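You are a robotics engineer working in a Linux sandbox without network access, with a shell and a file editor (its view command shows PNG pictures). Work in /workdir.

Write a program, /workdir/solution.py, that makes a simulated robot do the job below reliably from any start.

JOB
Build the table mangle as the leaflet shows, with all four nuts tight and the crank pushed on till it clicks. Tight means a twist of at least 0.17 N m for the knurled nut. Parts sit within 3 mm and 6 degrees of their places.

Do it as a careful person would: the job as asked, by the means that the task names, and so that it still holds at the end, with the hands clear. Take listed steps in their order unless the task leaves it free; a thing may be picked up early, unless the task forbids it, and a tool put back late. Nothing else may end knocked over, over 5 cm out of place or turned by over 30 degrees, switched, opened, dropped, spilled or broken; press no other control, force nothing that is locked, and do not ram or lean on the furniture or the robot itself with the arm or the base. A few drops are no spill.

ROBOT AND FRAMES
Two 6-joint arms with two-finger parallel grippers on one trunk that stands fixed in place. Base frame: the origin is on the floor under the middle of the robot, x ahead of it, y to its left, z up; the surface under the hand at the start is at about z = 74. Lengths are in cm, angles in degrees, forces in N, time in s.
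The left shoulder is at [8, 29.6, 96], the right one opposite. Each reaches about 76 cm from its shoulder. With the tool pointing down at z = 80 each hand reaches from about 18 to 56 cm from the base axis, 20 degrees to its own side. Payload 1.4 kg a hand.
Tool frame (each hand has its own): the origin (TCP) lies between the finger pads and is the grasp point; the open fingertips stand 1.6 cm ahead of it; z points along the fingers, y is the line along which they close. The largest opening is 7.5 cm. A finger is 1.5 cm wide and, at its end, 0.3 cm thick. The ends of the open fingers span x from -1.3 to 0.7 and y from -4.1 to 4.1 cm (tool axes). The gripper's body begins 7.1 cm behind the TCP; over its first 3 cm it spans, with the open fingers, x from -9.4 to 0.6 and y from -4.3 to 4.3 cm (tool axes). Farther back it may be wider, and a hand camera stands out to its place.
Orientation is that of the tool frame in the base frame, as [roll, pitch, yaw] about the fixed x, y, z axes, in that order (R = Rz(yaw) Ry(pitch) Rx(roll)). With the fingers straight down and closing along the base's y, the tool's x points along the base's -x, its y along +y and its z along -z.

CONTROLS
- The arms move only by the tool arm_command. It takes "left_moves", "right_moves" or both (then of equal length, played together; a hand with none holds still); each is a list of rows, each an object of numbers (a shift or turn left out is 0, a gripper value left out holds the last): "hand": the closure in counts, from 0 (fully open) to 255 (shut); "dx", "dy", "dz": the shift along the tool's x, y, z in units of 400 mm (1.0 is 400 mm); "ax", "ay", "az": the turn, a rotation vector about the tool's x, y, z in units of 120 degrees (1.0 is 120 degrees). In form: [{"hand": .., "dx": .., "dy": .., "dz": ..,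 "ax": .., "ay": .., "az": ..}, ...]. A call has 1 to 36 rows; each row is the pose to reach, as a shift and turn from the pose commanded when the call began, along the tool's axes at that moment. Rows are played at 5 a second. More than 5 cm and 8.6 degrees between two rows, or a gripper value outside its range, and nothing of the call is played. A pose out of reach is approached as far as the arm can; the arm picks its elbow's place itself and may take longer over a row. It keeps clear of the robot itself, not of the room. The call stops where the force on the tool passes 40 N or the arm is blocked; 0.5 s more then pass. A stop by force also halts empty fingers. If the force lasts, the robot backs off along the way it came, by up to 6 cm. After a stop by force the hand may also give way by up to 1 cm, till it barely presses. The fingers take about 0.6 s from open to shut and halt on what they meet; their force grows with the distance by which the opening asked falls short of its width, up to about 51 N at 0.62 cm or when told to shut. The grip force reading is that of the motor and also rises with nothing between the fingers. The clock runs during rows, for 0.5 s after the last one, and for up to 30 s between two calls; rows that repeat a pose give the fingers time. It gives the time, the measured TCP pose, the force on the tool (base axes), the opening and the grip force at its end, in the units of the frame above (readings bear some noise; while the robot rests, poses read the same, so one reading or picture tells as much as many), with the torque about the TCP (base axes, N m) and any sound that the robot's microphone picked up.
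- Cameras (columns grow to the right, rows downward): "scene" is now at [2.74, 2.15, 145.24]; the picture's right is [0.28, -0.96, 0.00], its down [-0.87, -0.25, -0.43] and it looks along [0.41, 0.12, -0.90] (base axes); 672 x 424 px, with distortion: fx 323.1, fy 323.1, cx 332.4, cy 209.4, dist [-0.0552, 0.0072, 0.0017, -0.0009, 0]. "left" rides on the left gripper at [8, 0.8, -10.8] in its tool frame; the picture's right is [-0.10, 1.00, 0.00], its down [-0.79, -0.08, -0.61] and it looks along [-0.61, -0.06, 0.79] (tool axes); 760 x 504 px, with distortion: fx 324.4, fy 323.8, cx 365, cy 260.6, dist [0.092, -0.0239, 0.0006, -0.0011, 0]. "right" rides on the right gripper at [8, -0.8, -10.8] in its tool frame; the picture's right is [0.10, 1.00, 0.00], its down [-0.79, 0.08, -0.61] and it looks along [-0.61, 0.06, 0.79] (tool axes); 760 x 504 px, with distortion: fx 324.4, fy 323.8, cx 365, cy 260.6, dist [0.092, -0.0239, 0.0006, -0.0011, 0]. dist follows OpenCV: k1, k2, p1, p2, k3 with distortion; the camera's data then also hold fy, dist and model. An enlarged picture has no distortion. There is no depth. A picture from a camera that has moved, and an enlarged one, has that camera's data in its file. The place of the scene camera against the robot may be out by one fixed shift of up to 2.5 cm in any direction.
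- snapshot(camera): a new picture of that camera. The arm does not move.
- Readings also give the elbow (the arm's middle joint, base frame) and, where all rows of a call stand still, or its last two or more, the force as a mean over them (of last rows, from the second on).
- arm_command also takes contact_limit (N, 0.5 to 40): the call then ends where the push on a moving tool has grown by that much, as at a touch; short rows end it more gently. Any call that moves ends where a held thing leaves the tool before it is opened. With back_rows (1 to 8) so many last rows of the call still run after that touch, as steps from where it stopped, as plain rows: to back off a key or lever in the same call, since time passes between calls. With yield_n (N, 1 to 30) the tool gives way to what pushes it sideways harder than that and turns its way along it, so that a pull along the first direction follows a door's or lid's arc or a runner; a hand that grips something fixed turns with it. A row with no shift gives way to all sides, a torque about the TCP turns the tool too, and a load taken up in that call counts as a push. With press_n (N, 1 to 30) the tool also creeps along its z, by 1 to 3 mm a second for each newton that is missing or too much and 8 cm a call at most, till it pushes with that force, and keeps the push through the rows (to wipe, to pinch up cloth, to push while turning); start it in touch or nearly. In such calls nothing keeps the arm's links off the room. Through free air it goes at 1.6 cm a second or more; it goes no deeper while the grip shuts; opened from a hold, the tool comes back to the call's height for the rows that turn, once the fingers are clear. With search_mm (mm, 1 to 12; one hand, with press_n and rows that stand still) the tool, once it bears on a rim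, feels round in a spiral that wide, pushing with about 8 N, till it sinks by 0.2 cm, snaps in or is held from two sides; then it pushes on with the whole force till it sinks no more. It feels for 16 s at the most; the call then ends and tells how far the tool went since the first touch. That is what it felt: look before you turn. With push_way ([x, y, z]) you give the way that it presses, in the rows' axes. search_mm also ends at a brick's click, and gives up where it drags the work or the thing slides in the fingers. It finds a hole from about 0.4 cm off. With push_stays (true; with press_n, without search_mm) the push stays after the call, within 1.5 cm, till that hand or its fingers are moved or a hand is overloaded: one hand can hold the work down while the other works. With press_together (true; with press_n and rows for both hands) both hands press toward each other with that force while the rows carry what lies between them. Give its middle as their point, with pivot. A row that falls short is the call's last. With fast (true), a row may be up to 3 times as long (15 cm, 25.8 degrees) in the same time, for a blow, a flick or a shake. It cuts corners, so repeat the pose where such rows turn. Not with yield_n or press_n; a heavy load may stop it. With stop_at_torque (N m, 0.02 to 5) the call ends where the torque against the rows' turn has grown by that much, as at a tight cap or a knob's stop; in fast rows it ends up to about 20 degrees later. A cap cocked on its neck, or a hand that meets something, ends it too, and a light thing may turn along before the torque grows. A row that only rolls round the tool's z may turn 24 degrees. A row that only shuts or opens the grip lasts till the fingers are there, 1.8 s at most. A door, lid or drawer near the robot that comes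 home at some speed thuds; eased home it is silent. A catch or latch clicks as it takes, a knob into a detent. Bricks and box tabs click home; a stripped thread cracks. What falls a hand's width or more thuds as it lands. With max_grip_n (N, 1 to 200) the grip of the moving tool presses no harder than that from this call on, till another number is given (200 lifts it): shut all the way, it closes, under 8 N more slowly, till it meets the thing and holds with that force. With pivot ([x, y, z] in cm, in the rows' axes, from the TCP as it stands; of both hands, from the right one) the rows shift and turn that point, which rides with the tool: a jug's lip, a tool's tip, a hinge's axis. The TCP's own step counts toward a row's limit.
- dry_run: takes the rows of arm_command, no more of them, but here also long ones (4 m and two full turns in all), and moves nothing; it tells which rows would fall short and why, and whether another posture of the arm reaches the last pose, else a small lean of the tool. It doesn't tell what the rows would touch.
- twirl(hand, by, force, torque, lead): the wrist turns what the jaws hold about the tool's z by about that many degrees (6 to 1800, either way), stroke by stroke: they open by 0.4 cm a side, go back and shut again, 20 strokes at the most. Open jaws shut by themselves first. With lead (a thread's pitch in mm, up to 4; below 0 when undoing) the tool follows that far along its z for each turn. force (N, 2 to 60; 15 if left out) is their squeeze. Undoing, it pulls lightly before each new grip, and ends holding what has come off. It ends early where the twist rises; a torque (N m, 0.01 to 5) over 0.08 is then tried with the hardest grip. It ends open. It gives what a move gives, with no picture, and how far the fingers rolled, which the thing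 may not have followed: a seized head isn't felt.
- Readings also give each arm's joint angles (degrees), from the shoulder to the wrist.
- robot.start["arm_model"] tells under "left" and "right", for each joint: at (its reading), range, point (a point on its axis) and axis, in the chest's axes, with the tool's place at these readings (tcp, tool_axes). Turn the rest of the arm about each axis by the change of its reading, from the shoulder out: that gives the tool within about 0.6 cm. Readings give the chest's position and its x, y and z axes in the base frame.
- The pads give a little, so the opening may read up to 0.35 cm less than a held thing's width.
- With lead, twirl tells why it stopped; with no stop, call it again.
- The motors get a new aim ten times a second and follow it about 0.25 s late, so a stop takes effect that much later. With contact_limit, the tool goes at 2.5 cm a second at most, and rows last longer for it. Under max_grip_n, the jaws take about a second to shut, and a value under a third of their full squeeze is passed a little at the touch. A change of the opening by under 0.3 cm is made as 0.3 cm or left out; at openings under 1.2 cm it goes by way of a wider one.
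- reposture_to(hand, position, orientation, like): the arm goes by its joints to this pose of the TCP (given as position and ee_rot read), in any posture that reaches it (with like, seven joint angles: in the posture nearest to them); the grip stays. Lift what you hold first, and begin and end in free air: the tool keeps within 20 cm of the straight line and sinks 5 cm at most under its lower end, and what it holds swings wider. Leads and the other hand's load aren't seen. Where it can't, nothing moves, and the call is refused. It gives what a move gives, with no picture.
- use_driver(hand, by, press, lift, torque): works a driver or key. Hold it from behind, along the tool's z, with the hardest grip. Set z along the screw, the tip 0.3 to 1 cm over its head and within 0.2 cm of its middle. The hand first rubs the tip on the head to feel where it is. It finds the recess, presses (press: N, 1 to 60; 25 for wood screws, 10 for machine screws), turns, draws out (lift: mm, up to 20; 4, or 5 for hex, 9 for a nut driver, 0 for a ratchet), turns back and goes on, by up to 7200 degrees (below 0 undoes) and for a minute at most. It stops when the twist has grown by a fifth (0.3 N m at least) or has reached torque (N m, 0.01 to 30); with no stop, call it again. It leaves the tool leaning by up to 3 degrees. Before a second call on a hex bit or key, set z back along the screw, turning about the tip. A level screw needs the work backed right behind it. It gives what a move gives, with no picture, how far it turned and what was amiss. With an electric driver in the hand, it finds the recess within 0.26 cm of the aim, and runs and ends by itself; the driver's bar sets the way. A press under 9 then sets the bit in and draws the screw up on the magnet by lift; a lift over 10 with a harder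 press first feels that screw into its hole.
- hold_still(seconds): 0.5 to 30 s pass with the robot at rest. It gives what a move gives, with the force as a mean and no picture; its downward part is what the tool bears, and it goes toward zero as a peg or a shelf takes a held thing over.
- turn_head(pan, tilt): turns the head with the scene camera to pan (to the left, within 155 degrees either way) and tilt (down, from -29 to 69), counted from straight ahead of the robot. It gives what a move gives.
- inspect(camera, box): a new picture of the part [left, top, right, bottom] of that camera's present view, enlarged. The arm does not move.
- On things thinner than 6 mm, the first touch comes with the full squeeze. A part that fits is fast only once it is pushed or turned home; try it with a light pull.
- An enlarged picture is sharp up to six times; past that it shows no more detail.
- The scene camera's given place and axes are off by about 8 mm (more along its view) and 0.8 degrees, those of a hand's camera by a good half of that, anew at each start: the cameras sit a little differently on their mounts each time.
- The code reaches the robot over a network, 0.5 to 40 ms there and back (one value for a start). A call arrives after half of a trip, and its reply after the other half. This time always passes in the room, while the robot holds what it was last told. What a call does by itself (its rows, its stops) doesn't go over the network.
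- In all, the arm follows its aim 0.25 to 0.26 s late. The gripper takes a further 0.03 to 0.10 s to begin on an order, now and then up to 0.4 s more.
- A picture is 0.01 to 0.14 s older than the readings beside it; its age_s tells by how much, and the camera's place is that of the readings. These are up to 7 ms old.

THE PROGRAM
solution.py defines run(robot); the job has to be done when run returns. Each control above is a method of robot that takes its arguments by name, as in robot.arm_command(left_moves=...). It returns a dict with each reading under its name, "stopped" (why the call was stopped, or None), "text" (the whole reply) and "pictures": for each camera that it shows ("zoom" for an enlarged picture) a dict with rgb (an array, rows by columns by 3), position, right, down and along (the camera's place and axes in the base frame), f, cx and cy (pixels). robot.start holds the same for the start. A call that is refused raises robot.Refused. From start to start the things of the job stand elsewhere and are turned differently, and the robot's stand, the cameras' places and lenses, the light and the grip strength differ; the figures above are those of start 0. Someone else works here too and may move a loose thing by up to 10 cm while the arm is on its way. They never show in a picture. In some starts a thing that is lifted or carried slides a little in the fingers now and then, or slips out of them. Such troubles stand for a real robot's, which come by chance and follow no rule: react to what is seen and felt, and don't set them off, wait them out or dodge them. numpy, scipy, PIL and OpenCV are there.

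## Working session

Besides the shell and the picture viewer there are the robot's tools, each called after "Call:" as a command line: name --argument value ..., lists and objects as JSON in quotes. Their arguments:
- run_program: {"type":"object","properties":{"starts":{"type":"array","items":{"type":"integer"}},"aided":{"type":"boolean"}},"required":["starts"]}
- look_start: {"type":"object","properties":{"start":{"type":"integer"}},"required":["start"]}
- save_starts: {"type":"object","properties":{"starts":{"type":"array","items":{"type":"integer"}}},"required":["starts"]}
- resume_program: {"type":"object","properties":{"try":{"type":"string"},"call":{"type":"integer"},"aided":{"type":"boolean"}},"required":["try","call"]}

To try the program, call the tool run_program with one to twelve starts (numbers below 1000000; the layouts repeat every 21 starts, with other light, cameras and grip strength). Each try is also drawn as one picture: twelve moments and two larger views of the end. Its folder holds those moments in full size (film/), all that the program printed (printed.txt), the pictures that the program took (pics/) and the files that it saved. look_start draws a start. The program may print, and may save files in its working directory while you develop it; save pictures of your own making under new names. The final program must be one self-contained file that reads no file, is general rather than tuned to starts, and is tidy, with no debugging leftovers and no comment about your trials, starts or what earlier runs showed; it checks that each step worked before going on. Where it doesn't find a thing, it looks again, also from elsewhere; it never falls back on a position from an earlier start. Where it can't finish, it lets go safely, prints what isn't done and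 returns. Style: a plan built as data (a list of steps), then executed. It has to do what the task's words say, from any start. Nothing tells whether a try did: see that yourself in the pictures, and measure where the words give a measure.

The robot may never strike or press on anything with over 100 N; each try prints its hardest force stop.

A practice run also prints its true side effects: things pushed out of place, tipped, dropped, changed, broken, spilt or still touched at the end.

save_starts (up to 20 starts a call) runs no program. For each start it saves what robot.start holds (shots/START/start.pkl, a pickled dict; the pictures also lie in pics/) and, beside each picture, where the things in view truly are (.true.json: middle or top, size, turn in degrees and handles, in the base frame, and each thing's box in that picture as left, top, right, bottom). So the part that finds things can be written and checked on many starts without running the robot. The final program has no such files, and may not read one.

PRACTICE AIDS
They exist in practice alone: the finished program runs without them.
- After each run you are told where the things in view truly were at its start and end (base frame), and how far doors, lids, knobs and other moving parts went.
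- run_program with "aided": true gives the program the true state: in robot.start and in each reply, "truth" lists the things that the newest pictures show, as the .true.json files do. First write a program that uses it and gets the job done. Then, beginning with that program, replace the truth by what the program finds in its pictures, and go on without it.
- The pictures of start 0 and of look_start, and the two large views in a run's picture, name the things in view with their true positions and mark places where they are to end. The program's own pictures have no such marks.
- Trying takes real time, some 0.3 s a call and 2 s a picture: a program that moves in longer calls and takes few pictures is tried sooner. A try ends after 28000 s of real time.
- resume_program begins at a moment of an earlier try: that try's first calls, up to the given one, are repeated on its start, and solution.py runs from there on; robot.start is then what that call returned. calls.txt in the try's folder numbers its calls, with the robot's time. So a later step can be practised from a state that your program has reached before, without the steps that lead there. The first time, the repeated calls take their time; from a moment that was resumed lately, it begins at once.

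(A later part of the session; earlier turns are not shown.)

```bash
cd /workdir; cat dev/parts.py dev/space.py
```

```text
from kin import *
from functools import lru_cache

# ---------------------------------------------------------------- the parts

TABLE = 74.
CHEEK, STUD, BOARD_PEG = 12.5, 2.9, 7.
BASE_TOP, SLOT_FLOOR, BRACKET_TOP, POST_TOP, SPACER_TOP, STUD_TOP = 1.4, 5.6, 8.39, 16.25, 19.31, 21.4
HALF_TURN = [np.eye(4), turn_z(180)]


def frame_shape():
    solids = [prism(rounded(14.95, 7.43, 2), 2, 0.4, BASE_TOP, 'base')]
    for sx in (1, -1):
        x = sx * CHEEK
        solids.append(prism([(-6.16, BASE_TOP), (6.16, BASE_TOP), (4, SLOT_FLOOR), (-4, SLOT_FLOOR)], 0, x - 0.97, x + 0.97))
        for sy in (1, -1):
            post = [(0.9, SLOT_FLOOR), (4, SLOT_FLOOR), (4, 15.84), (3.7, POST_TOP), (1.12, POST_TOP), (0.9, 15.86)]
            bracket = [(4, 3.67), (9.38, 7.78), (9.38, BRACKET_TOP), (4, BRACKET_TOP)]
            solids.append(prism(np.array(post) * (sy, 1), 0, x - 0.97, x + 0.97))
            solids.append(prism(np.array(bracket) * (sy, 1), 0, x - 0.78, x + 0.78))
            solids += rod(2, (x, sy * STUD), 0.65, POST_TOP, SPACER_TOP, 'spacer')
            solids += rod(2, (x, sy * STUD), 0.29, SPACER_TOP, STUD_TOP, 'stud', (0, 0.1))
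            solids += rod(2, (x, sy * BOARD_PEG), 0.37, BRACKET_TOP, 9.89, 'peg', (0, 0.14))
    return Shape(solids, spacing=0.2)


def bearing_solids(back, face):
    """Block with two flanges and a round seat in one face."""
    r, depth = 0.83, 0.37
    ys = np.linspace(-1, 1, 7) * math.sqrt(r * r - (r - depth) ** 2)
    zs = np.r_[face, face - np.sign(face - back) * (np.sqrt(r * r - ys ** 2) - r + depth), face]
    solids = []
    for x0, x1, half in ((-1.07, 1.07, 0.79), (1.07, 1.47, 1.33), (-1.47, -1.07, 1.33)):
        y = np.r_[-half, ys, half]
        solids += [prism([(y[i], back), (y[i + 1], back), (y[i + 1], zs[i + 1]), (y[i], zs[i])], 0, x0, x1)
                   for i in range(8)]
    return solids


def roller_shape(long_end):
    solids = rod(0, (0, 0), 2.5, -10.8, 10.8, 'body', (0.2, 0.2)) + rod(0, (0, 0), 0.8, -10.8, -14.4, 'shaft', (0, 0.12))
    if long_end:
        solids += rod(0, (0, 0), 0.8, 10.8, 15.1, 'shaft') + rod(0, (0, 0), 0.6, 15.1, 17.2, 'shaft', (0, 0.12))
    else:
        solids += rod(0, (0, 0), 0.8, 10.8, 14.4, 'shaft', (0, 0.12))
    return Shape(solids, [ring(circle(1.7), 0, s * 10.8) for s in (1, -1)], spacing=0.2)


def rail_shape():
    x = np.linspace(-11.4, 11.4, 17)
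    arch = np.r_[np.c_[x, 3.8 - 2.93 * (x / 11.4) ** 2], [(11.4, 0), (-11.4, 0)]]
    solids = [box(s * 11.4, s * 13.8, -4.1, 4.1, 0, 0.76, 'plate') for s in (1, -1)] + [prism(arch, 1, -0.72, 0.72)]
    holes = [ring(circle(0.36, (a * CHEEK, b * STUD)), 2, 0.76) for a in (1, -1) for b in (1, -1)]
    return Shape(solids, holes, spacing=0.15)


def pan_shape():
    wall = Solid(section(rounded(9.8, 2.55, 0.75), 2, 0), section(rounded(10, 2.75, 0.75), 2, 2))
    return Shape([wall], [ring(rounded(9.8, 2.55, 0.55), 2, 2)], spacing=0.15, doubt=0.2)


def nut_shape():
    solids = rod(2, (0, 0), 0.71, 0, 0.55) + rod(2, (0, 0), 1.17, 0.55, 1.6, bevel=(0.05, 0.1))
    return Shape(solids, [ring(circle(0.33), 2, z) for z in (0, 1.6)], spacing=0.06)


def board_shape():
    holes = [ring(circle(0.44, (s * CHEEK, 0)), 2, 1.2) for s in (1, -1)]
    return Shape([box(-13.8, 13.8, -2.4, 2.4, 0, 1.2)], holes, spacing=0.15)


def crank_shape():
    arm = [(0.79, -1), (0.79, -6.08), (0, -6.63), (-0.79, -6.08), (-0.79, -1)]
    handle = [(2.9, 0.75), (3.4, 1.12), (5., 1.05), (7.7, 1.27), (8.85, 1.27), (9.45, 0.75)]
    solids = rod(0, (0, 0), 1.28, 0, 2.92, bevel=(0.06, 0.06)) + [prism(arm, 0, 2.25, 2.89)]
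    solids += [cone(0, (0, -5.7), r0, r1, x0, x1, 'handle') for (x0, r0), (x1, r1) in zip(handle, handle[1:])]
    return Shape(solids, [ring(circle(0.74), 0, 0), ring(circle(1.28), 0, 2.12)], spacing=0.1)


def pinches(centres, closing, width, leans, depths=(0.65,), cost=0.):
    """Grips as (tool pose in the part's frame, width, cost). closing turns the tool about the centre."""
    return [(shift(*centre) @ closing @ tool(0, lean) @ shift(0.05, 0, -depth), width, cost + 0.3 * i + 0.4 * j)
            for i, centre in enumerate(centres) for lean in leans for j, depth in enumerate(depths)]


@lru_cache(None)
def finger_skin(opening):
    return skin([s for s in fingers(opening) if s.tag == 'finger'], 0.6)


def set_down(shape, T):
    """A pose shifted so that the shape stands on the level plane with its middle over the origin."""
    return shift(*-apply(T, shape.centre)[:2], -apply(T, shape.corners)[:, 2].min()) @ T


class Kind:
    """A sort of thing: its shape and paint, the turns that leave it unchanged, its grips and how it can lie."""

    def __init__(self, name, count, shape, paint, turns, grips=(), ups=((0, 0, 1),), spare=1.6):
        self.name, self.count, self.shape, self.paint, self.turns = name, count, shape, paint, np.array(turns)
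        grips = [g for g in grips if shape.distance(apply(g[0], finger_skin(g[1] + 0.4))).min() > 0]
        self.grips, self.widths, self.costs = (np.array([g[k] for g in grips]) for k in range(3))
        self.spare, self.small = spare, shape.radius < 4
        self.skin = skin(shape.solids, 0.9)
        self.rests = [set_down(shape, pose(Rotation.align_vectors([(0, 0, 1)], [up])[0].as_matrix())) for up in unit(ups)]
        self.stands = [T for T in self.rests if np.abs(T[2, :3]).max() > 0.99]

    def nearest(self, T, other):
        """Of the poses that look the same as T, the one that is turned least from another."""
        T = min(T @ self.turns, key=lambda U: gap(U, other)[1])
        axis = np.abs(unit(rvec(self.turns[1]))) if len(self.turns) > 2 else np.zeros(3)
        return T @ pose(rot(axis * rvec(inv(T) @ other)))

    def yaws(self, rest, step):
        """Headings that all give a different look in one way of lying."""
        same = sum(abs((rest @ T @ inv(rest))[2, 2] - 1) < 1e-6 for T in self.turns)
        return np.linspace(0, 360 / same, math.ceil(360 / same / step), endpoint=False) if same < 8 else [0.]


ANY_LEAN, SOME_LEAN = range(-165, 181, 15), range(-30, 46, 5)
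ABOUT_X, ABOUT_Z = [turn_x(a) for a in range(0, 360, 15)], [turn_z(a) for a in range(0, 360, 15)]
ALONG = [(x, 0) for x in (0, 2, -2, 4, -4)]
STRAIGHT, ACROSS = np.eye(4), turn_z(90)
BLOCK_UPS = [(0, 0, 1), (0, 1, 0), (1, 0, 0)]
WOOD_HEIGHT = 2.2
TURNED_OVER = shift(z=WOOD_HEIGHT) @ turn_x(180)

FRAME = Kind('frame', 1, frame_shape(), 'red', HALF_TURN,
             [(T @ grip, width, cost) for T in HALF_TURN for s in (1, -1) for grip, width, cost in
              pinches([(s * CHEEK, -BOARD_PEG, 7.1)], ACROSS, 1.6, (43, 50, 57), (0.3,)) +
              pinches([(s * CHEEK, BOARD_PEG, 7.1)], ACROSS, 1.6, (-30, -45), (0.3,)) +
              pinches([(s * CHEEK, -2.6, 12)], ACROSS, 2., (50, 60, 70), (0.2,), 1.) +
              pinches([(s * CHEEK, 2.6, 12)], ACROSS, 2., (-30, -45), (0.2,), 1.) +
              pinches([(-CHEEK, s * 2.45, 12.2)], STRAIGHT, 3.1, (62,), (-0.4,), 1.5) +
              pinches([(-CHEEK, s * 2.45, 14.)], STRAIGHT, 3.1, (40,), (0.,), 2.) +
              pinches([(CHEEK, s * 2.45, 12)], STRAIGHT, 3.1, (-35, -45), (0.,), 1.5)], spare=1.1)
PAN = Kind('drip pan', 1, pan_shape(), 'white', HALF_TURN,
           [g for lean in SOME_LEAN for g in pinches([(x + lean / 5.7, 0, 1.2) for x in (-0.2, 0.7, 0.05, 0.45, -0.5, 1.)], STRAIGHT, 5.4, [lean])],
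           spare=1.8)
WOOD = Kind('wooden bearing', 2, Shape(bearing_solids(0, WOOD_HEIGHT), spacing=0.07), 'brown', HALF_TURN,
            pinches([(0, 0, 1.3), (0, 0, 1.65), (0, 0, 0.9)], ACROSS, 3., ANY_LEAN, (0.65, 1.)) +
            pinches([(1.1, 0, 1.1)], STRAIGHT, 2.8, ANY_LEAN, (0.65, 1.), 1.), BLOCK_UPS)
BRASS = Kind('brass bearing', 2, Shape(bearing_solids(3.03, 0.05) + rod(2, (0, 0), 0.46, 3.03, 4.23, bevel=(0, 0.12)), spacing=0.07),
             'brass', HALF_TURN, pinches([(0, 0, 2.), (0, 0, 2.4), (0, 0, 1.5)], ACROSS, 3., ANY_LEAN, (0.65, 1.)) +
             pinches([(1.1, 0, 1.6)], STRAIGHT, 2.8, ANY_LEAN, (0.65, 1.), 1.), BLOCK_UPS)
DRIVE_ROLLER = Kind('drive roller', 1, roller_shape(True), 'black', ABOUT_X,
                    [g for flip in HALF_TURN for g in pinches([(x, 0, 0) for x in (0.3, 1.8, -1.2)], flip, 5., SOME_LEAN, (0.,))])
TOP_ROLLER = Kind('top roller', 1, roller_shape(False), 'cream', ABOUT_X + [turn_z(180) @ T for T in ABOUT_X],
                  pinches([(x, 0, 0) for x in (0, 1.5, -1.5)], STRAIGHT, 5., SOME_LEAN, (0.,)))
SPRING = Kind('spring', 2, Shape(rod(2, (0, 0), 0.88, 0, 2.6, bevel=(0.07, 0.07)), [ring(circle(0.61), 2, z) for z in (0, 2.6)],
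                                 spacing=0.06, doubt=0.25),
              'steel', ABOUT_Z + [shift(z=2.6) @ turn_x(180) @ T for T in ABOUT_Z],
              [g for lean in (*range(-90, 91, 15), 23, 50) for g in
               pinches([(0, 0, 1.7), (0, 0, 1.3)], STRAIGHT, 1.8, [lean], (0.5, 0.9), min(3, ((lean - 38) / 12) ** 2))],
              [(0, 0, 1), (1, 0, 0)])
RAIL = Kind('top rail', 1, rail_shape(), 'red', HALF_TURN,
            pinches([(x, y, 2.7) for x, y in ALONG], STRAIGHT, 1.45, SOME_LEAN))
NUT = Kind('knurled nut', 4, nut_shape(), 'brass', ABOUT_Z, pinches([(0, 0, 1.1)], STRAIGHT, 2.35, (*ANY_LEAN, 8, 22, 48.5), (0.6, 0.85)),
           [(0, 0, 1), (0.47, 0, 0.88), (1, 0, 0), (0, 0, -1)])
BOARD = Kind('feed board', 2, board_shape(), 'pine', HALF_TURN,
             pinches([(x, y, 0.75) for x, y in ALONG], STRAIGHT, 4.8, SOME_LEAN, (0.95, 1.25)))
CRANK = Kind('crank', 1, crank_shape(), 'black', [np.eye(4)],
             [g for a in (90, -90) for flip in HALF_TURN for g in
              pinches([(x, 0, -5.7) for x in (6.2, 5, 8)], turn_x(a) @ flip, 2.3, SOME_LEAN, (0.6,))], [(0, 1, 0), (0, -1, 0)])
SHAFT_END = Shape(rod(0, (0, 0), 0.8, -13.6, -14.4, bevel=(0, 0.12)), spacing=0.05)
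PARTS = [FRAME, RAIL, DRIVE_ROLLER, TOP_ROLLER, BOARD, PAN, CRANK, BRASS, NUT, WOOD, SPRING]

PEG_BOARD = Kind('peg board', 1, Shape([box(-13, 13, -4.9, 4.9, 0, 0.9)]), 'oak', HALF_TURN)
CRADLE = Kind('cradle', 1, Shape([box(-6.4, 6.4, -7.7, 7.7, 0, 0.9), box(-5.8, 5.8, -7, 7, 0.9, 1.2, drawn=False)]),
              'brown', HALF_TURN)
LEAFLET = Kind('leaflet', 1, Shape([prism([(0, 0), (15, 26.1), (15.1, 26.1), (20, 0)], 1, -21, 21)], spacing=0.5),
               'cream', [np.eye(4)])
FIXTURES = [LEAFLET, PEG_BOARD, CRADLE]


class Thing:
    """A thing in the room. A fitted part has a place in the frame's coordinates and moves with it."""

    def __init__(self, kind, T, score=0.):
        self.kind, self.shape, self.T, self.score, self.place = kind, kind.shape, T, score, None

    @property
    def centre(self):
        return apply(self.T, self.shape.centre)
from parts import *

# ---------------------------------------------------------------- free space

CELL, CORNER, CELLS = 0.2, np.array([-40., -90.]), (720, 1040)
ROBOT_BODY = Shape([box(-4, 16, -42, 42, 79, 85)] + [cone(2, foot(side)[:2], 4.5, 4.5, 85, 99) for side in SIDES])
ROBOT_NECK = Shape([cone(2, (0, 0), 5, 5, 85, 152)])


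def cell_of(X):
    ij = np.round((X[..., :2] - CORNER) / CELL).astype(int)
    return np.clip(ij[..., 0], 0, CELLS[0] - 1), np.clip(ij[..., 1], 0, CELLS[1] - 1)


def stamp(heights, shape, T):
    """Raises a height map to the top of a shape."""
    for solid in shape.solids:
        corners = apply(T, solid.corners)
        (i0, i1), (j0, j1) = cell_of(np.array([corners.min(0) - CELL, corners.max(0) + CELL]))
        x, y = np.ogrid[i0:i1 + 1, j0:j1 + 1]
        top, bottom = np.inf, -np.inf
        for a, b, c, d in solid.planes @ inv(T):
            z = (CELL / 2 * math.hypot(a, b) - d - a * (x * CELL + CORNER[0]) - b * (y * CELL + CORNER[1]))
            if c >= 0:
                top = np.minimum(top, z / max(c, 1e-6))
            else:
                bottom = np.maximum(bottom, z / min(c, -1e-6))
        top = np.where(top >= bottom, np.minimum(top, corners[:, 2].max()), 0)
        heights[i0:i1 + 1, j0:j1 + 1] = np.maximum(heights[i0:i1 + 1, j0:j1 + 1], top)


def disc(radius):
    n = int(radius + 0.5)
    return (np.hypot(*np.ogrid[-n:n + 1, -n:n + 1]) <= radius + 0.3).astype(np.uint8)


class Relief:
    """Height map of the table, the robot's trunk and some shapes."""

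    def __init__(self, items):
        self.heights = np.full(CELLS, TABLE, np.float32)
        for shape, T in items + [(ROBOT_BODY, np.eye(4)), (ROBOT_NECK, np.eye(4))]:
            stamp(self.heights, shape, T)
        self._swollen = {}

    def under(self, X, radius):
        """The greatest height within a radius of each point."""
        pool = 1 if radius < 1.5 else 4
        if radius not in self._swollen:
            heights = self.heights.reshape(CELLS[0] // pool, pool, -1, pool).max((1, 3))
            self._swollen[radius] = cv2.dilate(heights, disc(radius / CELL / pool))
        i, j = cell_of(X)
        return self._swollen[radius][i // pool, j // pool]

    def clear(self, X, radius, above=None):
        """Whether balls about the points (last but one axis) all stay above the relief."""
        return (X[..., 2] - (radius if above is None else above) > self.under(X, radius)).all(-1)


def line_of(a, b, pace):
    """Steps from a to b, both included, none longer than pace in any coordinate."""
    return np.linspace(a, b, max(1, math.ceil(np.max(np.abs(b - a) / pace))) + 1)


def find_route(a, b, free, pace, spread, rng, tries=500):
    """Corners of a short route from a to b along which free holds, or None."""
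    def open_between(p, q):
        steps = line_of(p, q, pace)[1:-1]
        return not len(steps) or (free(steps[::3]).all() and free(steps).all())

    def length(route):
        return np.linalg.norm(np.diff(route, axis=0) / pace, axis=1).sum()

    if open_between(a, b):
        return [a, b]
    trees = [([a], [0]), ([b], [0])]
    for n in range(tries):
        centres = a + rng.uniform(-0.1, 1.1, (24, 1)) * (b - a)
        samples = centres + rng.normal(size=centres.shape) * spread * (0.3 + min(1.5, n / 60))
        samples = samples[free(samples)]
        if not len(samples):
            continue
        joined = []
        for nodes, parents in trees:
            nearest = np.argsort(np.linalg.norm((np.array(nodes) - samples[0]) / pace, axis=1))[:2]
            parent = next((k for k in nearest if open_between(nodes[k], samples[0])), None)
            if parent is not None:
                nodes.append(samples[0])
                parents.append(parent)
                branch, k = [samples[0]], parent
                while k:
                    branch, k = branch + [nodes[k]], parents[k]
                joined.append(branch + [nodes[0]])
        if len(joined) == 2:
            route = joined[0][::-1] + joined[1][1:]
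            break
    else:
        return None
    for _ in range(40):
        if len(route) == 2:
            break
        k = rng.integers(1, len(route) - 1)
        middle = route[k] + rng.uniform(0.1, 0.6) * (route[k - 1] + rng.uniform() * (route[k + 1] - route[k - 1]) - route[k])
        for shorter in (route[:k] + route[k + 1:], route[:k] + [middle] + route[k + 1:]):
            changed = shorter[k - 1:k + 1 + len(shorter) - len(route) + 1]
            if length(shorter) < length(route) and all(map(open_between, changed, changed[1:])):
                route = shorter
                break
    return route
```

```bash
cd /workdir; cat dev/arm.py
```

```text
from space import *
from functools import lru_cache
from scipy.optimize import least_squares

# ---------------------------------------------------------------- driving an arm

JOINT_PACE = np.array([1.5, 1.5, 1.5, 2.5, 3., 5.])
JOINT_SPREAD = np.array([12., 18, 20, 25, 20, 30])
JOINT_STIFFNESS = np.array([320., 320, 320, 15, 15, 10])
# The errors of the left arm: joint offsets, sag of four joints, shift and turn of the tool, shift and turn of the foot.
# The offsets of the wrist's three joints come with a move of the foot that keeps the fingertips near their readings.
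ERROR_MEAN = np.array([0.05, 0.47, 0.13, 0, 0, 0, 0.38, 0.27, 0.69, -0.52, 0.04, 0, -0.11, -0.07, -0.11, 0, 0.23, 0.11, 0, 0, -0.72, -0.06])
ERROR_SPREAD = np.r_[[0.08] * 3, 2.4, 1.7, 2.1, [0.15] * 4, [0.06] * 3, 0.15, 0.15, 0.3, [0.06] * 6]
ERROR_COUPLING = np.c_[np.zeros((3, 16)), [(0.39, -0.01, -0.07, 0.01, -0.01, 0), (-0.02, -0.13, -0.02, -0.04, -0.03, -0.25),
                                           (0, 0.07, 0, 0, 0, -0.02)]]
ERROR_SIGNS = {side: np.r_[[1] * 10, [1, sign, 1, sign, 1, sign] * 2] for side, sign in SIDES.items()}


class Trouble(Exception):
    """Something did not work out; the step may be tried again."""


class NoGrip(Trouble):
    """A thing lies where no hand can take it."""


class Astray(Trouble):
    """The frame does not stand where the map has it."""


def reading_pose(reply, side):
    R = Rotation.from_euler('xyz', reply[side + '_ee_rot'], degrees=True).as_matrix()
    return pose(R, reply[side + '_position'])


HAND_EXTRAS = Shape([box(-10, -7.3, -1.5, 1.5, -11.5, -8.6), box(-4.4, 8, -0.9, 0.9, -12.6, -11.2),
                     box(-1.15, 1.15, -2.1, 2.1, -1.15, 1.15).moved(shift(8.8, 0, -11.8) @ turn_y(-37.7)),
                     cone(2, (-4.4, 0), 2.8, 2.8, -14, -8.6, n=12)])


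@lru_cache(None)
def _hand(tenths):
    solids = fingers(tenths / 10)
    whole = Shape(solids, spacing=0.12)
    sharp = (whole.points[:, 2] > -5) & (whole.points[:, [0, 2]].max(1) > -3)
    rest = np.vstack([skin(solids[-1:] + HAND_EXTRAS.solids, 1.4), HAND_EXTRAS.solids[2].corners])
    return Shape(solids, layout=tuple(a[sharp] for a in whole.layout), doubt=0.04), finger_skin(tenths / 10), rest


def hand(opening):
    """The hand's shape, and points on its fingers and on the rest of it."""
    return _hand(int(round(opening * 10)))


class Arm:
    """One arm with its camera. Poses are true ones: the readings corrected by the arm's fitted errors."""

    def __init__(self, robot, side):
        self.robot, self.side, self.reply = robot, side, robot.start
        self.commanded = self.measured = reading_pose(self.reply, side)
        self.camera = robot.start['pictures'][side]
        self.given_mount = self.mount = inv(self.measured) @ View(self.camera).T
        self.errors, self.sag = ERROR_MEAN * ERROR_SIGNS[side], np.zeros(6)
        self.held = self.grip = self.width = self.in_hand = self.destination = self.other = self.tint = None
        self.rng, self.shunned, self.clicked = np.random.default_rng(0), [], False

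    def __getitem__(self, name):
        return self.reply[f'{self.side}_{name}']

    @property
    def q(self):
        return solve_joints(self.side, self.measured)[0]

    @property
    def T(self):
        return self.pose(self.q)

    @property
    def aim(self):
        """Where the tool has been told to be."""
        return self.pose(solve_joints(self.side, self.commanded)[0])

    @property
    def opening(self):
        return min(FULL_OPENING, max(0., self['width']))

    def slack(self, q, errors):
        """How far the joints truly stand from their readings."""
        fore, wrist = np.radians(q[..., 1] + q[..., 2]), np.radians(q[..., 1:4].sum(-1))
        hand_out, swing = np.sin(wrist) * np.sin(np.radians(q[..., 4])), np.cos(wrist) * np.cos(np.radians(q[..., 4]))
        none = 0 * fore
        loads = np.stack([none, np.sin(np.radians(q[..., 1])), np.sin(fore), hand_out, swing, none], -1)
        return errors[:6] + loads * np.r_[0, errors[6:10], 0]

    def ends(self, errors):
        """How the whole arm is moved at its foot, and the tool at its end."""
        tool_move, foot_move = (twist(np.r_[e[:3], np.radians(e[3:])]) for e in (errors[10:16], errors[16:]))
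        return shift(*foot(self.side)) @ foot_move @ shift(*-foot(self.side)), tool_move

    def pose(self, q, errors=None):
        e = self.errors if errors is None else errors
        foot_move, tool_move = self.ends(e)
        return foot_move @ chain(self.side, q + self.slack(q, e))[0] @ tool_move

    def joints(self, T):
        """The readings that put the tool at these poses, and the room left to the limits."""
        e, (foot_move, tool_move) = self.errors, self.ends(self.errors)
        true, room = solve_joints(self.side, inv(foot_move) @ T @ inv(tool_move))
        q = true - self.slack(true - self.slack(true, e), e)
        bend = np.radians(q[..., 2]) - math.atan2(6, 24.5)
        stretch = np.where(true[..., 2] > 13.8, np.degrees(bend) / 2.5, room)
        return q, np.minimum(np.minimum(q - RANGES[:, 0], RANGES[:, 1] - q).min(-1), stretch)

    def free(self, q, relief, opening, margin=0., load=None, shy=True):
        """Whether the arm, with a load given by points in the tool's frame, is clear at these joint angles."""
        T, balls = self.pose(q), chain(self.side, q)[1]
        _, finger_points, body_points = hand(opening)
        ok = (relief.clear(apply(T, finger_points), 0.1 + margin) & relief.clear(balls, 4.2 + min(margin, 1.)) &
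              relief.clear(apply(T, body_points), 0.35 + margin + min(margin, 0.25), 0.3 + margin) &
              (np.minimum(q - RANGES[:, 0], RANGES[:, 1] - q).min(-1) > 1.5))
        if load is not None:
            ok &= relief.clear(apply(T, load), max(0.2, margin), margin)
        if shy:
            mine = np.concatenate([balls, apply(T, HAND_BALLS)], -2)
            ok &= np.linalg.norm(mine[..., None, :] - self.other.balls(), axis=-1).min((-1, -2)) > 11
        return ok

    def shuns(self, T):
        """How often the arm has failed near each of some poses."""
        return sum(np.linalg.norm((T - U)[..., :3, :] * (7, 7, 7, 1), axis=(-1, -2)) < 4 for U in self.shunned)

    def balls(self):
        T, balls = chain(self.side, self.q)
        return np.vstack([balls, apply(T, HAND_BALLS)])

    def bulk(self, spare):
        """The arm and its hand as things that may be in a camera's way."""
        T, balls = chain(self.side, self.q)
        joints = [foot(self.side), balls[0], balls[5], balls[1], balls[2], apply(T, (-4.4, 0, -12))]
        links = [tube(a - 2 * unit(b - a), b + 2 * unit(b - a), 3.2) for a, b in [*zip(joints, joints[1:]), (balls[2], balls[4])]]
        return [(Shape(links), np.eye(4), spare), (hand(self.opening)[0], self.T, 0.15), (HAND_EXTRAS, self.T, 0.15)]

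    def take_reply(self, reply):
        for arm in (self, self.other):
            arm.reply, arm.measured = reply, reading_pose(reply, arm.side)
            arm.clicked |= 'snap' in reply['text'] or 'click' in reply['text']
        return reply

    def play(self, commands, closure=None, **options):
        """Plays commanded poses as rows. Returns why the arm stopped, or None."""
        while len(commands):
            steps = untwist(inv(self.commanded) @ commands[:36])
            steps = np.c_[steps[:, :3] / 40, np.degrees(steps[:, 3:]) / 120]
            n = int(np.argmax(np.r_[np.maximum(np.abs(steps[:, :3]).max(1), np.linalg.norm(steps[:, 3:], axis=1)), 2] > 1))
            rows = [dict(zip(('dx', 'dy', 'dz', 'ax', 'ay', 'az'), map(float, step))) for step in steps[:n]]
            if closure is not None:
                rows[0]['hand'] = closure
            stopped = self.take_reply(self.robot.arm_command(**{self.side + '_moves': rows}, **options))['stopped']
            self.commanded, commands = (self.measured, []) if stopped else (commands[n - 1], commands[n:])
            if stopped:
                return stopped
        return None

    def rest(self):
        """Waits till the arm has stopped swaying."""
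        for count in range(6):
            before = self.measured
            self.take_reply(self.robot.hold_still(seconds=0.5))
            trace('rest', count, gap(before, self.measured)) if gap(before, self.measured)[0] > 0.08 else 0  #DEV
            if gap(before, self.measured)[0] < 0.08:
                break

    def settle(self):
        """After a move through free air, a command that the arm did not follow has been cut short by the robot."""
        self.rest()
        distance, angle = gap(self.commanded, self.measured)
        if (distance > 0.5 or angle > 2) and (self.held is None or self.held.kind.small):
            self.commanded = self.measured
        self.sag = np.zeros(6)
        self.learn_sag()

    def glide(self, goals, step=1.5, **options):
        """Straight lines through some poses. Returns why the arm stopped, or None."""
        stops = [self.aim] + list(np.reshape(goals, (-1, 4, 4)))
        q, room = self.joints(np.concatenate([between(a, b, step, 3 * step if step < 2 else 8) for a, b in zip(stops, stops[1:])]))
        if room.min() < 0:
            raise Trouble('a straight move leaves the reach of the arm')
        return self.play(chain(self.side, q)[0], **options)

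    def move(self, goals, step=1.5, **options):
        stopped = self.glide(goals, step, **options)
        if stopped:
            raise Trouble(f'the {self.side} arm was stopped: {stopped}')

    def withdraw(self, T, step=1.):
        """Moves straight toward a pose, as far as the arm reaches."""
        way = between(self.aim, T, 0.5)
        count = np.argmin(np.r_[self.joints(way)[1] > 0.5, False])
        if count:
            self.move(way[count - 1], step)

    def sweep_through(self, poses, closure=None, **options):
        """Works the fingers where the tool stands, then plays poses as rows. Returns why the arm stopped, or None."""
        return self.play(np.array([self.commanded, *chain(self.side, self.joints(np.array(poses))[0])[0]]), closure, **options)

    def reach(self, T, step=1.):
        """A short straight move through free air that allows for the arm's sag."""
        self.move([T @ inv(twist(self.sag))] * 2, step)
        self.rest()
        self.check_arrival()
        self.learn_sag()

    def check_arrival(self):
        """Raises Trouble if the robot has held the tool back from a pose in free air."""
        if gap(self.commanded, self.measured)[0] > (0.7 if self.held is None or self.held.kind.small else 2.5):
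            self.shunned.append(self.aim)
            self.commanded = self.measured
            raise Trouble(f'the {self.side} arm does not get where it is sent')

    def feel(self, T, step=0.5, limit=16.):
        """A slow straight move that ends at a touch. Returns whether it went all the way."""
        return not self.glide([T @ inv(twist(self.sag))] * 2, step, contact_limit=limit)

    def strain(self, T, force):
        """How far the joints give, in degrees, when the tool pushes with some force at a pose."""
        q = self.joints(T)[0][..., None, :]
        levers = (chain(self.side, q + np.eye(6) / 2)[0] - chain(self.side, q - np.eye(6) / 2)[0])[..., :3, 3]
        return np.degrees(np.degrees(levers @ force) / 100 / JOINT_STIFFNESS)

    def push(self, T, *forces):
        """Holds the tool at a pose while it pushes with one force after another. Returns why it stopped, or None."""
        q = self.joints(T)[0]
        stops = [solve_joints(self.side, self.commanded)[0]] + [q + self.strain(T, force) for force in forces]
        rows = np.vstack([line_of(a, b, (0.3, 0.3, 0.3, 2, 2, 2))[1:] for a, b in zip(stops, stops[1:])] + [stops[-1]] * 2)
        return self.play(chain(self.side, rows)[0])

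    def learn_sag(self):
        excess = untwist(inv(self.aim) @ self.T) - self.sag
        size = np.linalg.norm(excess[:3]) + 15 * np.linalg.norm(excess[3:])
        self.sag = self.sag + excess * size ** 2 / (size ** 2 + 0.3 ** 2)

    def travel(self, T, relief, opening=None):
        """Goes to a pose round everything on the table."""
        goal, room = self.joints(T)
        start = solve_joints(self.side, self.commanded)[0]
        load = None if self.held is None else apply(self.in_hand, self.held.kind.skin)
        width = self.opening if opening is None else max(opening, self.opening)
        ends = np.array([start, goal])
        for margin in (2., 1.2, 0.6, 0.3, 0.):
            if room > 0 and self.free(ends, relief, width, margin, load)[int(not margin):].all():
                route = find_route(start, goal, lambda q: self.free(q, relief, width, margin, load),
                                   JOINT_PACE, JOINT_SPREAD, self.rng, 150)
                if route:
                    break
        else:
            raise Trouble(f'no free way for the {self.side} arm')
        step, commands = 3.5 if self.held is None else 2.2, []
        for a, b in zip(route, route[1:]):
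            fine = chain(self.side, line_of(a, b, 1.))[0]
            steps = np.array([gap(p, q) for p, q in zip(fine, fine[1:])]) / (step, 7.)
            n = max(1, math.ceil(steps.max() * len(steps)))
            commands += list(chain(self.side, np.linspace(a, b, n + 1)[list(range(1, n + 1)) + [n]])[0])
        stopped = self.play(np.array(commands), None if opening is None else closure_for(opening))
        if stopped:
            raise Trouble(f'the {self.side} arm was stopped: {stopped}')
        self.settle()

    def back_off(self, relief):
        """Draws the tool out of whatever it is close to, by the shortest straight way that ends in free air."""
        load = None if self.held is None else apply(self.in_hand, self.held.kind.skin)
        self.commanded, T = self.measured, self.T
        ways = unit([(0, 0, 1), (0, 0, 1) - T[:3, 2], -T[:3, 2], (0, 0, 1) + unit(foot(self.side) - T[:3, 3])])
        goals = np.array([shift(*way * length) @ T for length in np.arange(0, 14) for way in ways])
        q, room = self.joints(goals)
        ok = (room > 0) & self.free(q, relief, self.opening, 0.6, load, shy=False)
        if ok.any() and not ok[0]:
            self.move(goals[np.argmax(ok)], 1.)

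    def open(self, opening):
        self.play(np.array([self.commanded] * 2), closure_for(opening))

    def close(self):
        self.play(np.array([self.commanded] * 4), 255, max_grip_n=200)

    def look(self, points=None, spare=1., area=None):
        """An enlarged picture that shows some points or an area of the camera's picture, or else all of it."""
        if points is not None:
            area = picture_box(self.camera, apply(inv(self.T @ self.mount), points), spare)
        area = area or [0, 0, *self.camera['rgb'].shape[1::-1]]
        picture = self.robot.inspect(camera=self.side, box=area)['pictures']['zoom']
        view = View(picture)
        self.measured = view.T @ inv(self.given_mount)
        view.q, view.tool = self.q, self.T
        view.T, view.cover = view.tool @ self.mount, [(hand(self.opening)[0], view.tool, 0.12), (ROBOT_BODY, np.eye(4), 0.2)]
        return view

    def find_mount(self):
        """Fits the camera's place on the hand to the outlines of the fingers."""
        sights = []
        for opening in (2.5, FULL_OPENING):
            self.open(opening)
            view = self.look(area=[130, 150, 600, 462])
            view.T = self.given_mount
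            sights.append((view, hand(self.opening)[0]))
        hold = stiffness((0.25, 0.25, 0.5), 0.3, self.given_mount)
        slack = hold / 30
        view, shape = sights[-1]
        starts = [shift(*self.given_mount[:3, :3] @ (a, b, 0)) for a in (-0.4, 0, 0.4) for b in (-0.4, 0, 0.4)]
        fits = [fit_pose([view], shape, T, (0.6, 0.4, 0.2), (np.eye(4), hold))[0] for T in starts]
        T = max(fits, key=lambda T: edge_score([view], shape, T, 0.04))
        for reach in (0.2, 0.1, 0.06):
            outlines = [(view, shape, *in_sight(view, shape, T, most=900)) for view, shape in sights]
            traces = [Trace(view, shape, T, reach, (index[rim], rim[rim])) for view, shape, index, rim in outlines]
            for _ in range(4):
                information, pull = slack, slack @ untwist(inv(T))
                for H, g in (t.equations(T, 0.3) for t in traces):
                    information, pull = information + H, pull + g
                T = T @ twist(np.linalg.solve(information, pull))
        self.mount = inv(T) @ self.given_mount


HAND_BALLS = np.array([[0., 0, -1], [-6, 0, -6], [-1, 0, -6], [6.5, 0, -11], [-4.4, 0, -12]])


def closure_for(opening):
    return int(round(255 * (1 - min(opening, FULL_OPENING) / FULL_OPENING)))


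def picture_box(camera, Y, spare):
    """The part of a camera's picture that shows points given in its frame, with some centimetres to spare."""
    Y = Y[Y[:, 2] > 1] if (Y[:, 2] > 1).any() else np.array([[0., 0, 1]])
    size = np.array(camera['rgb'].shape[1::-1], float)
    xy = (Y[:, :2] / Y[:, 2:]).clip(-1.3, 1.3)
    r2 = (xy ** 2).sum(1, keepdims=True)
    uv = xy * (1 + r2 * (camera['dist'][0] + r2 * camera['dist'][1])) * camera['f'] + (camera['cx'], camera['cy'])
    border = spare * camera['f'] / Y[:, 2:]
    lo, hi = (uv - border).min(0).clip(0, size), (uv + border).max(0).clip(0, size)
    half = size / 2 * np.clip(((hi - lo) / size).max(), 1 / 6, 1)
    middle = ((lo + hi) / 2).clip(half, size - half)
    return [int(v) for v in np.round(np.r_[middle - half, middle + half])]


def fit_errors(arms, sightings):
    """Fits the arms' errors to sightings, and returns the shift and turn of the map that goes with them.

    A sighting is (arm, joint angles, pose of the tool on the map, root of its information)."""
    n = len(ERROR_SPREAD)
    groups = [(k, arm, *map(np.array, list(zip(*own))[1:]))
              for k, arm in enumerate(arms) for own in [[s for s in sightings if s[0] is arm]] if own]

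    def correction(x):
        return shift(40 + x[-3], x[-2]) @ turn_z(x[-1]) @ shift(-40)

    def misfits(x):
        errors = x[:2 * n].reshape(2, n) * [ERROR_SIGNS[arm.side] for arm in arms] - ERROR_MEAN
        out = [((errors - errors[:, 3:6] @ ERROR_COUPLING) / ERROR_SPREAD).ravel(), x[2 * n:] / (3, 3, 1)]
        for k, arm, q, seen, roots in groups:
            e = (roots @ untwist(inv(correction(x) @ seen) @ arm.pose(q, x[k * n:k * n + n]))[..., None])[..., 0]
            out.append((e / (1 + (e ** 2).mean(1, keepdims=True) / 4) ** 0.35).ravel())
        return np.concatenate(out)

    x = least_squares(misfits, np.r_[arms[0].errors, arms[1].errors, 0, 0, 0], x_scale='jac', max_nfev=40).x
    arms[0].errors, arms[1].errors = x[:n], x[n:2 * n]
    return correction(x)
```

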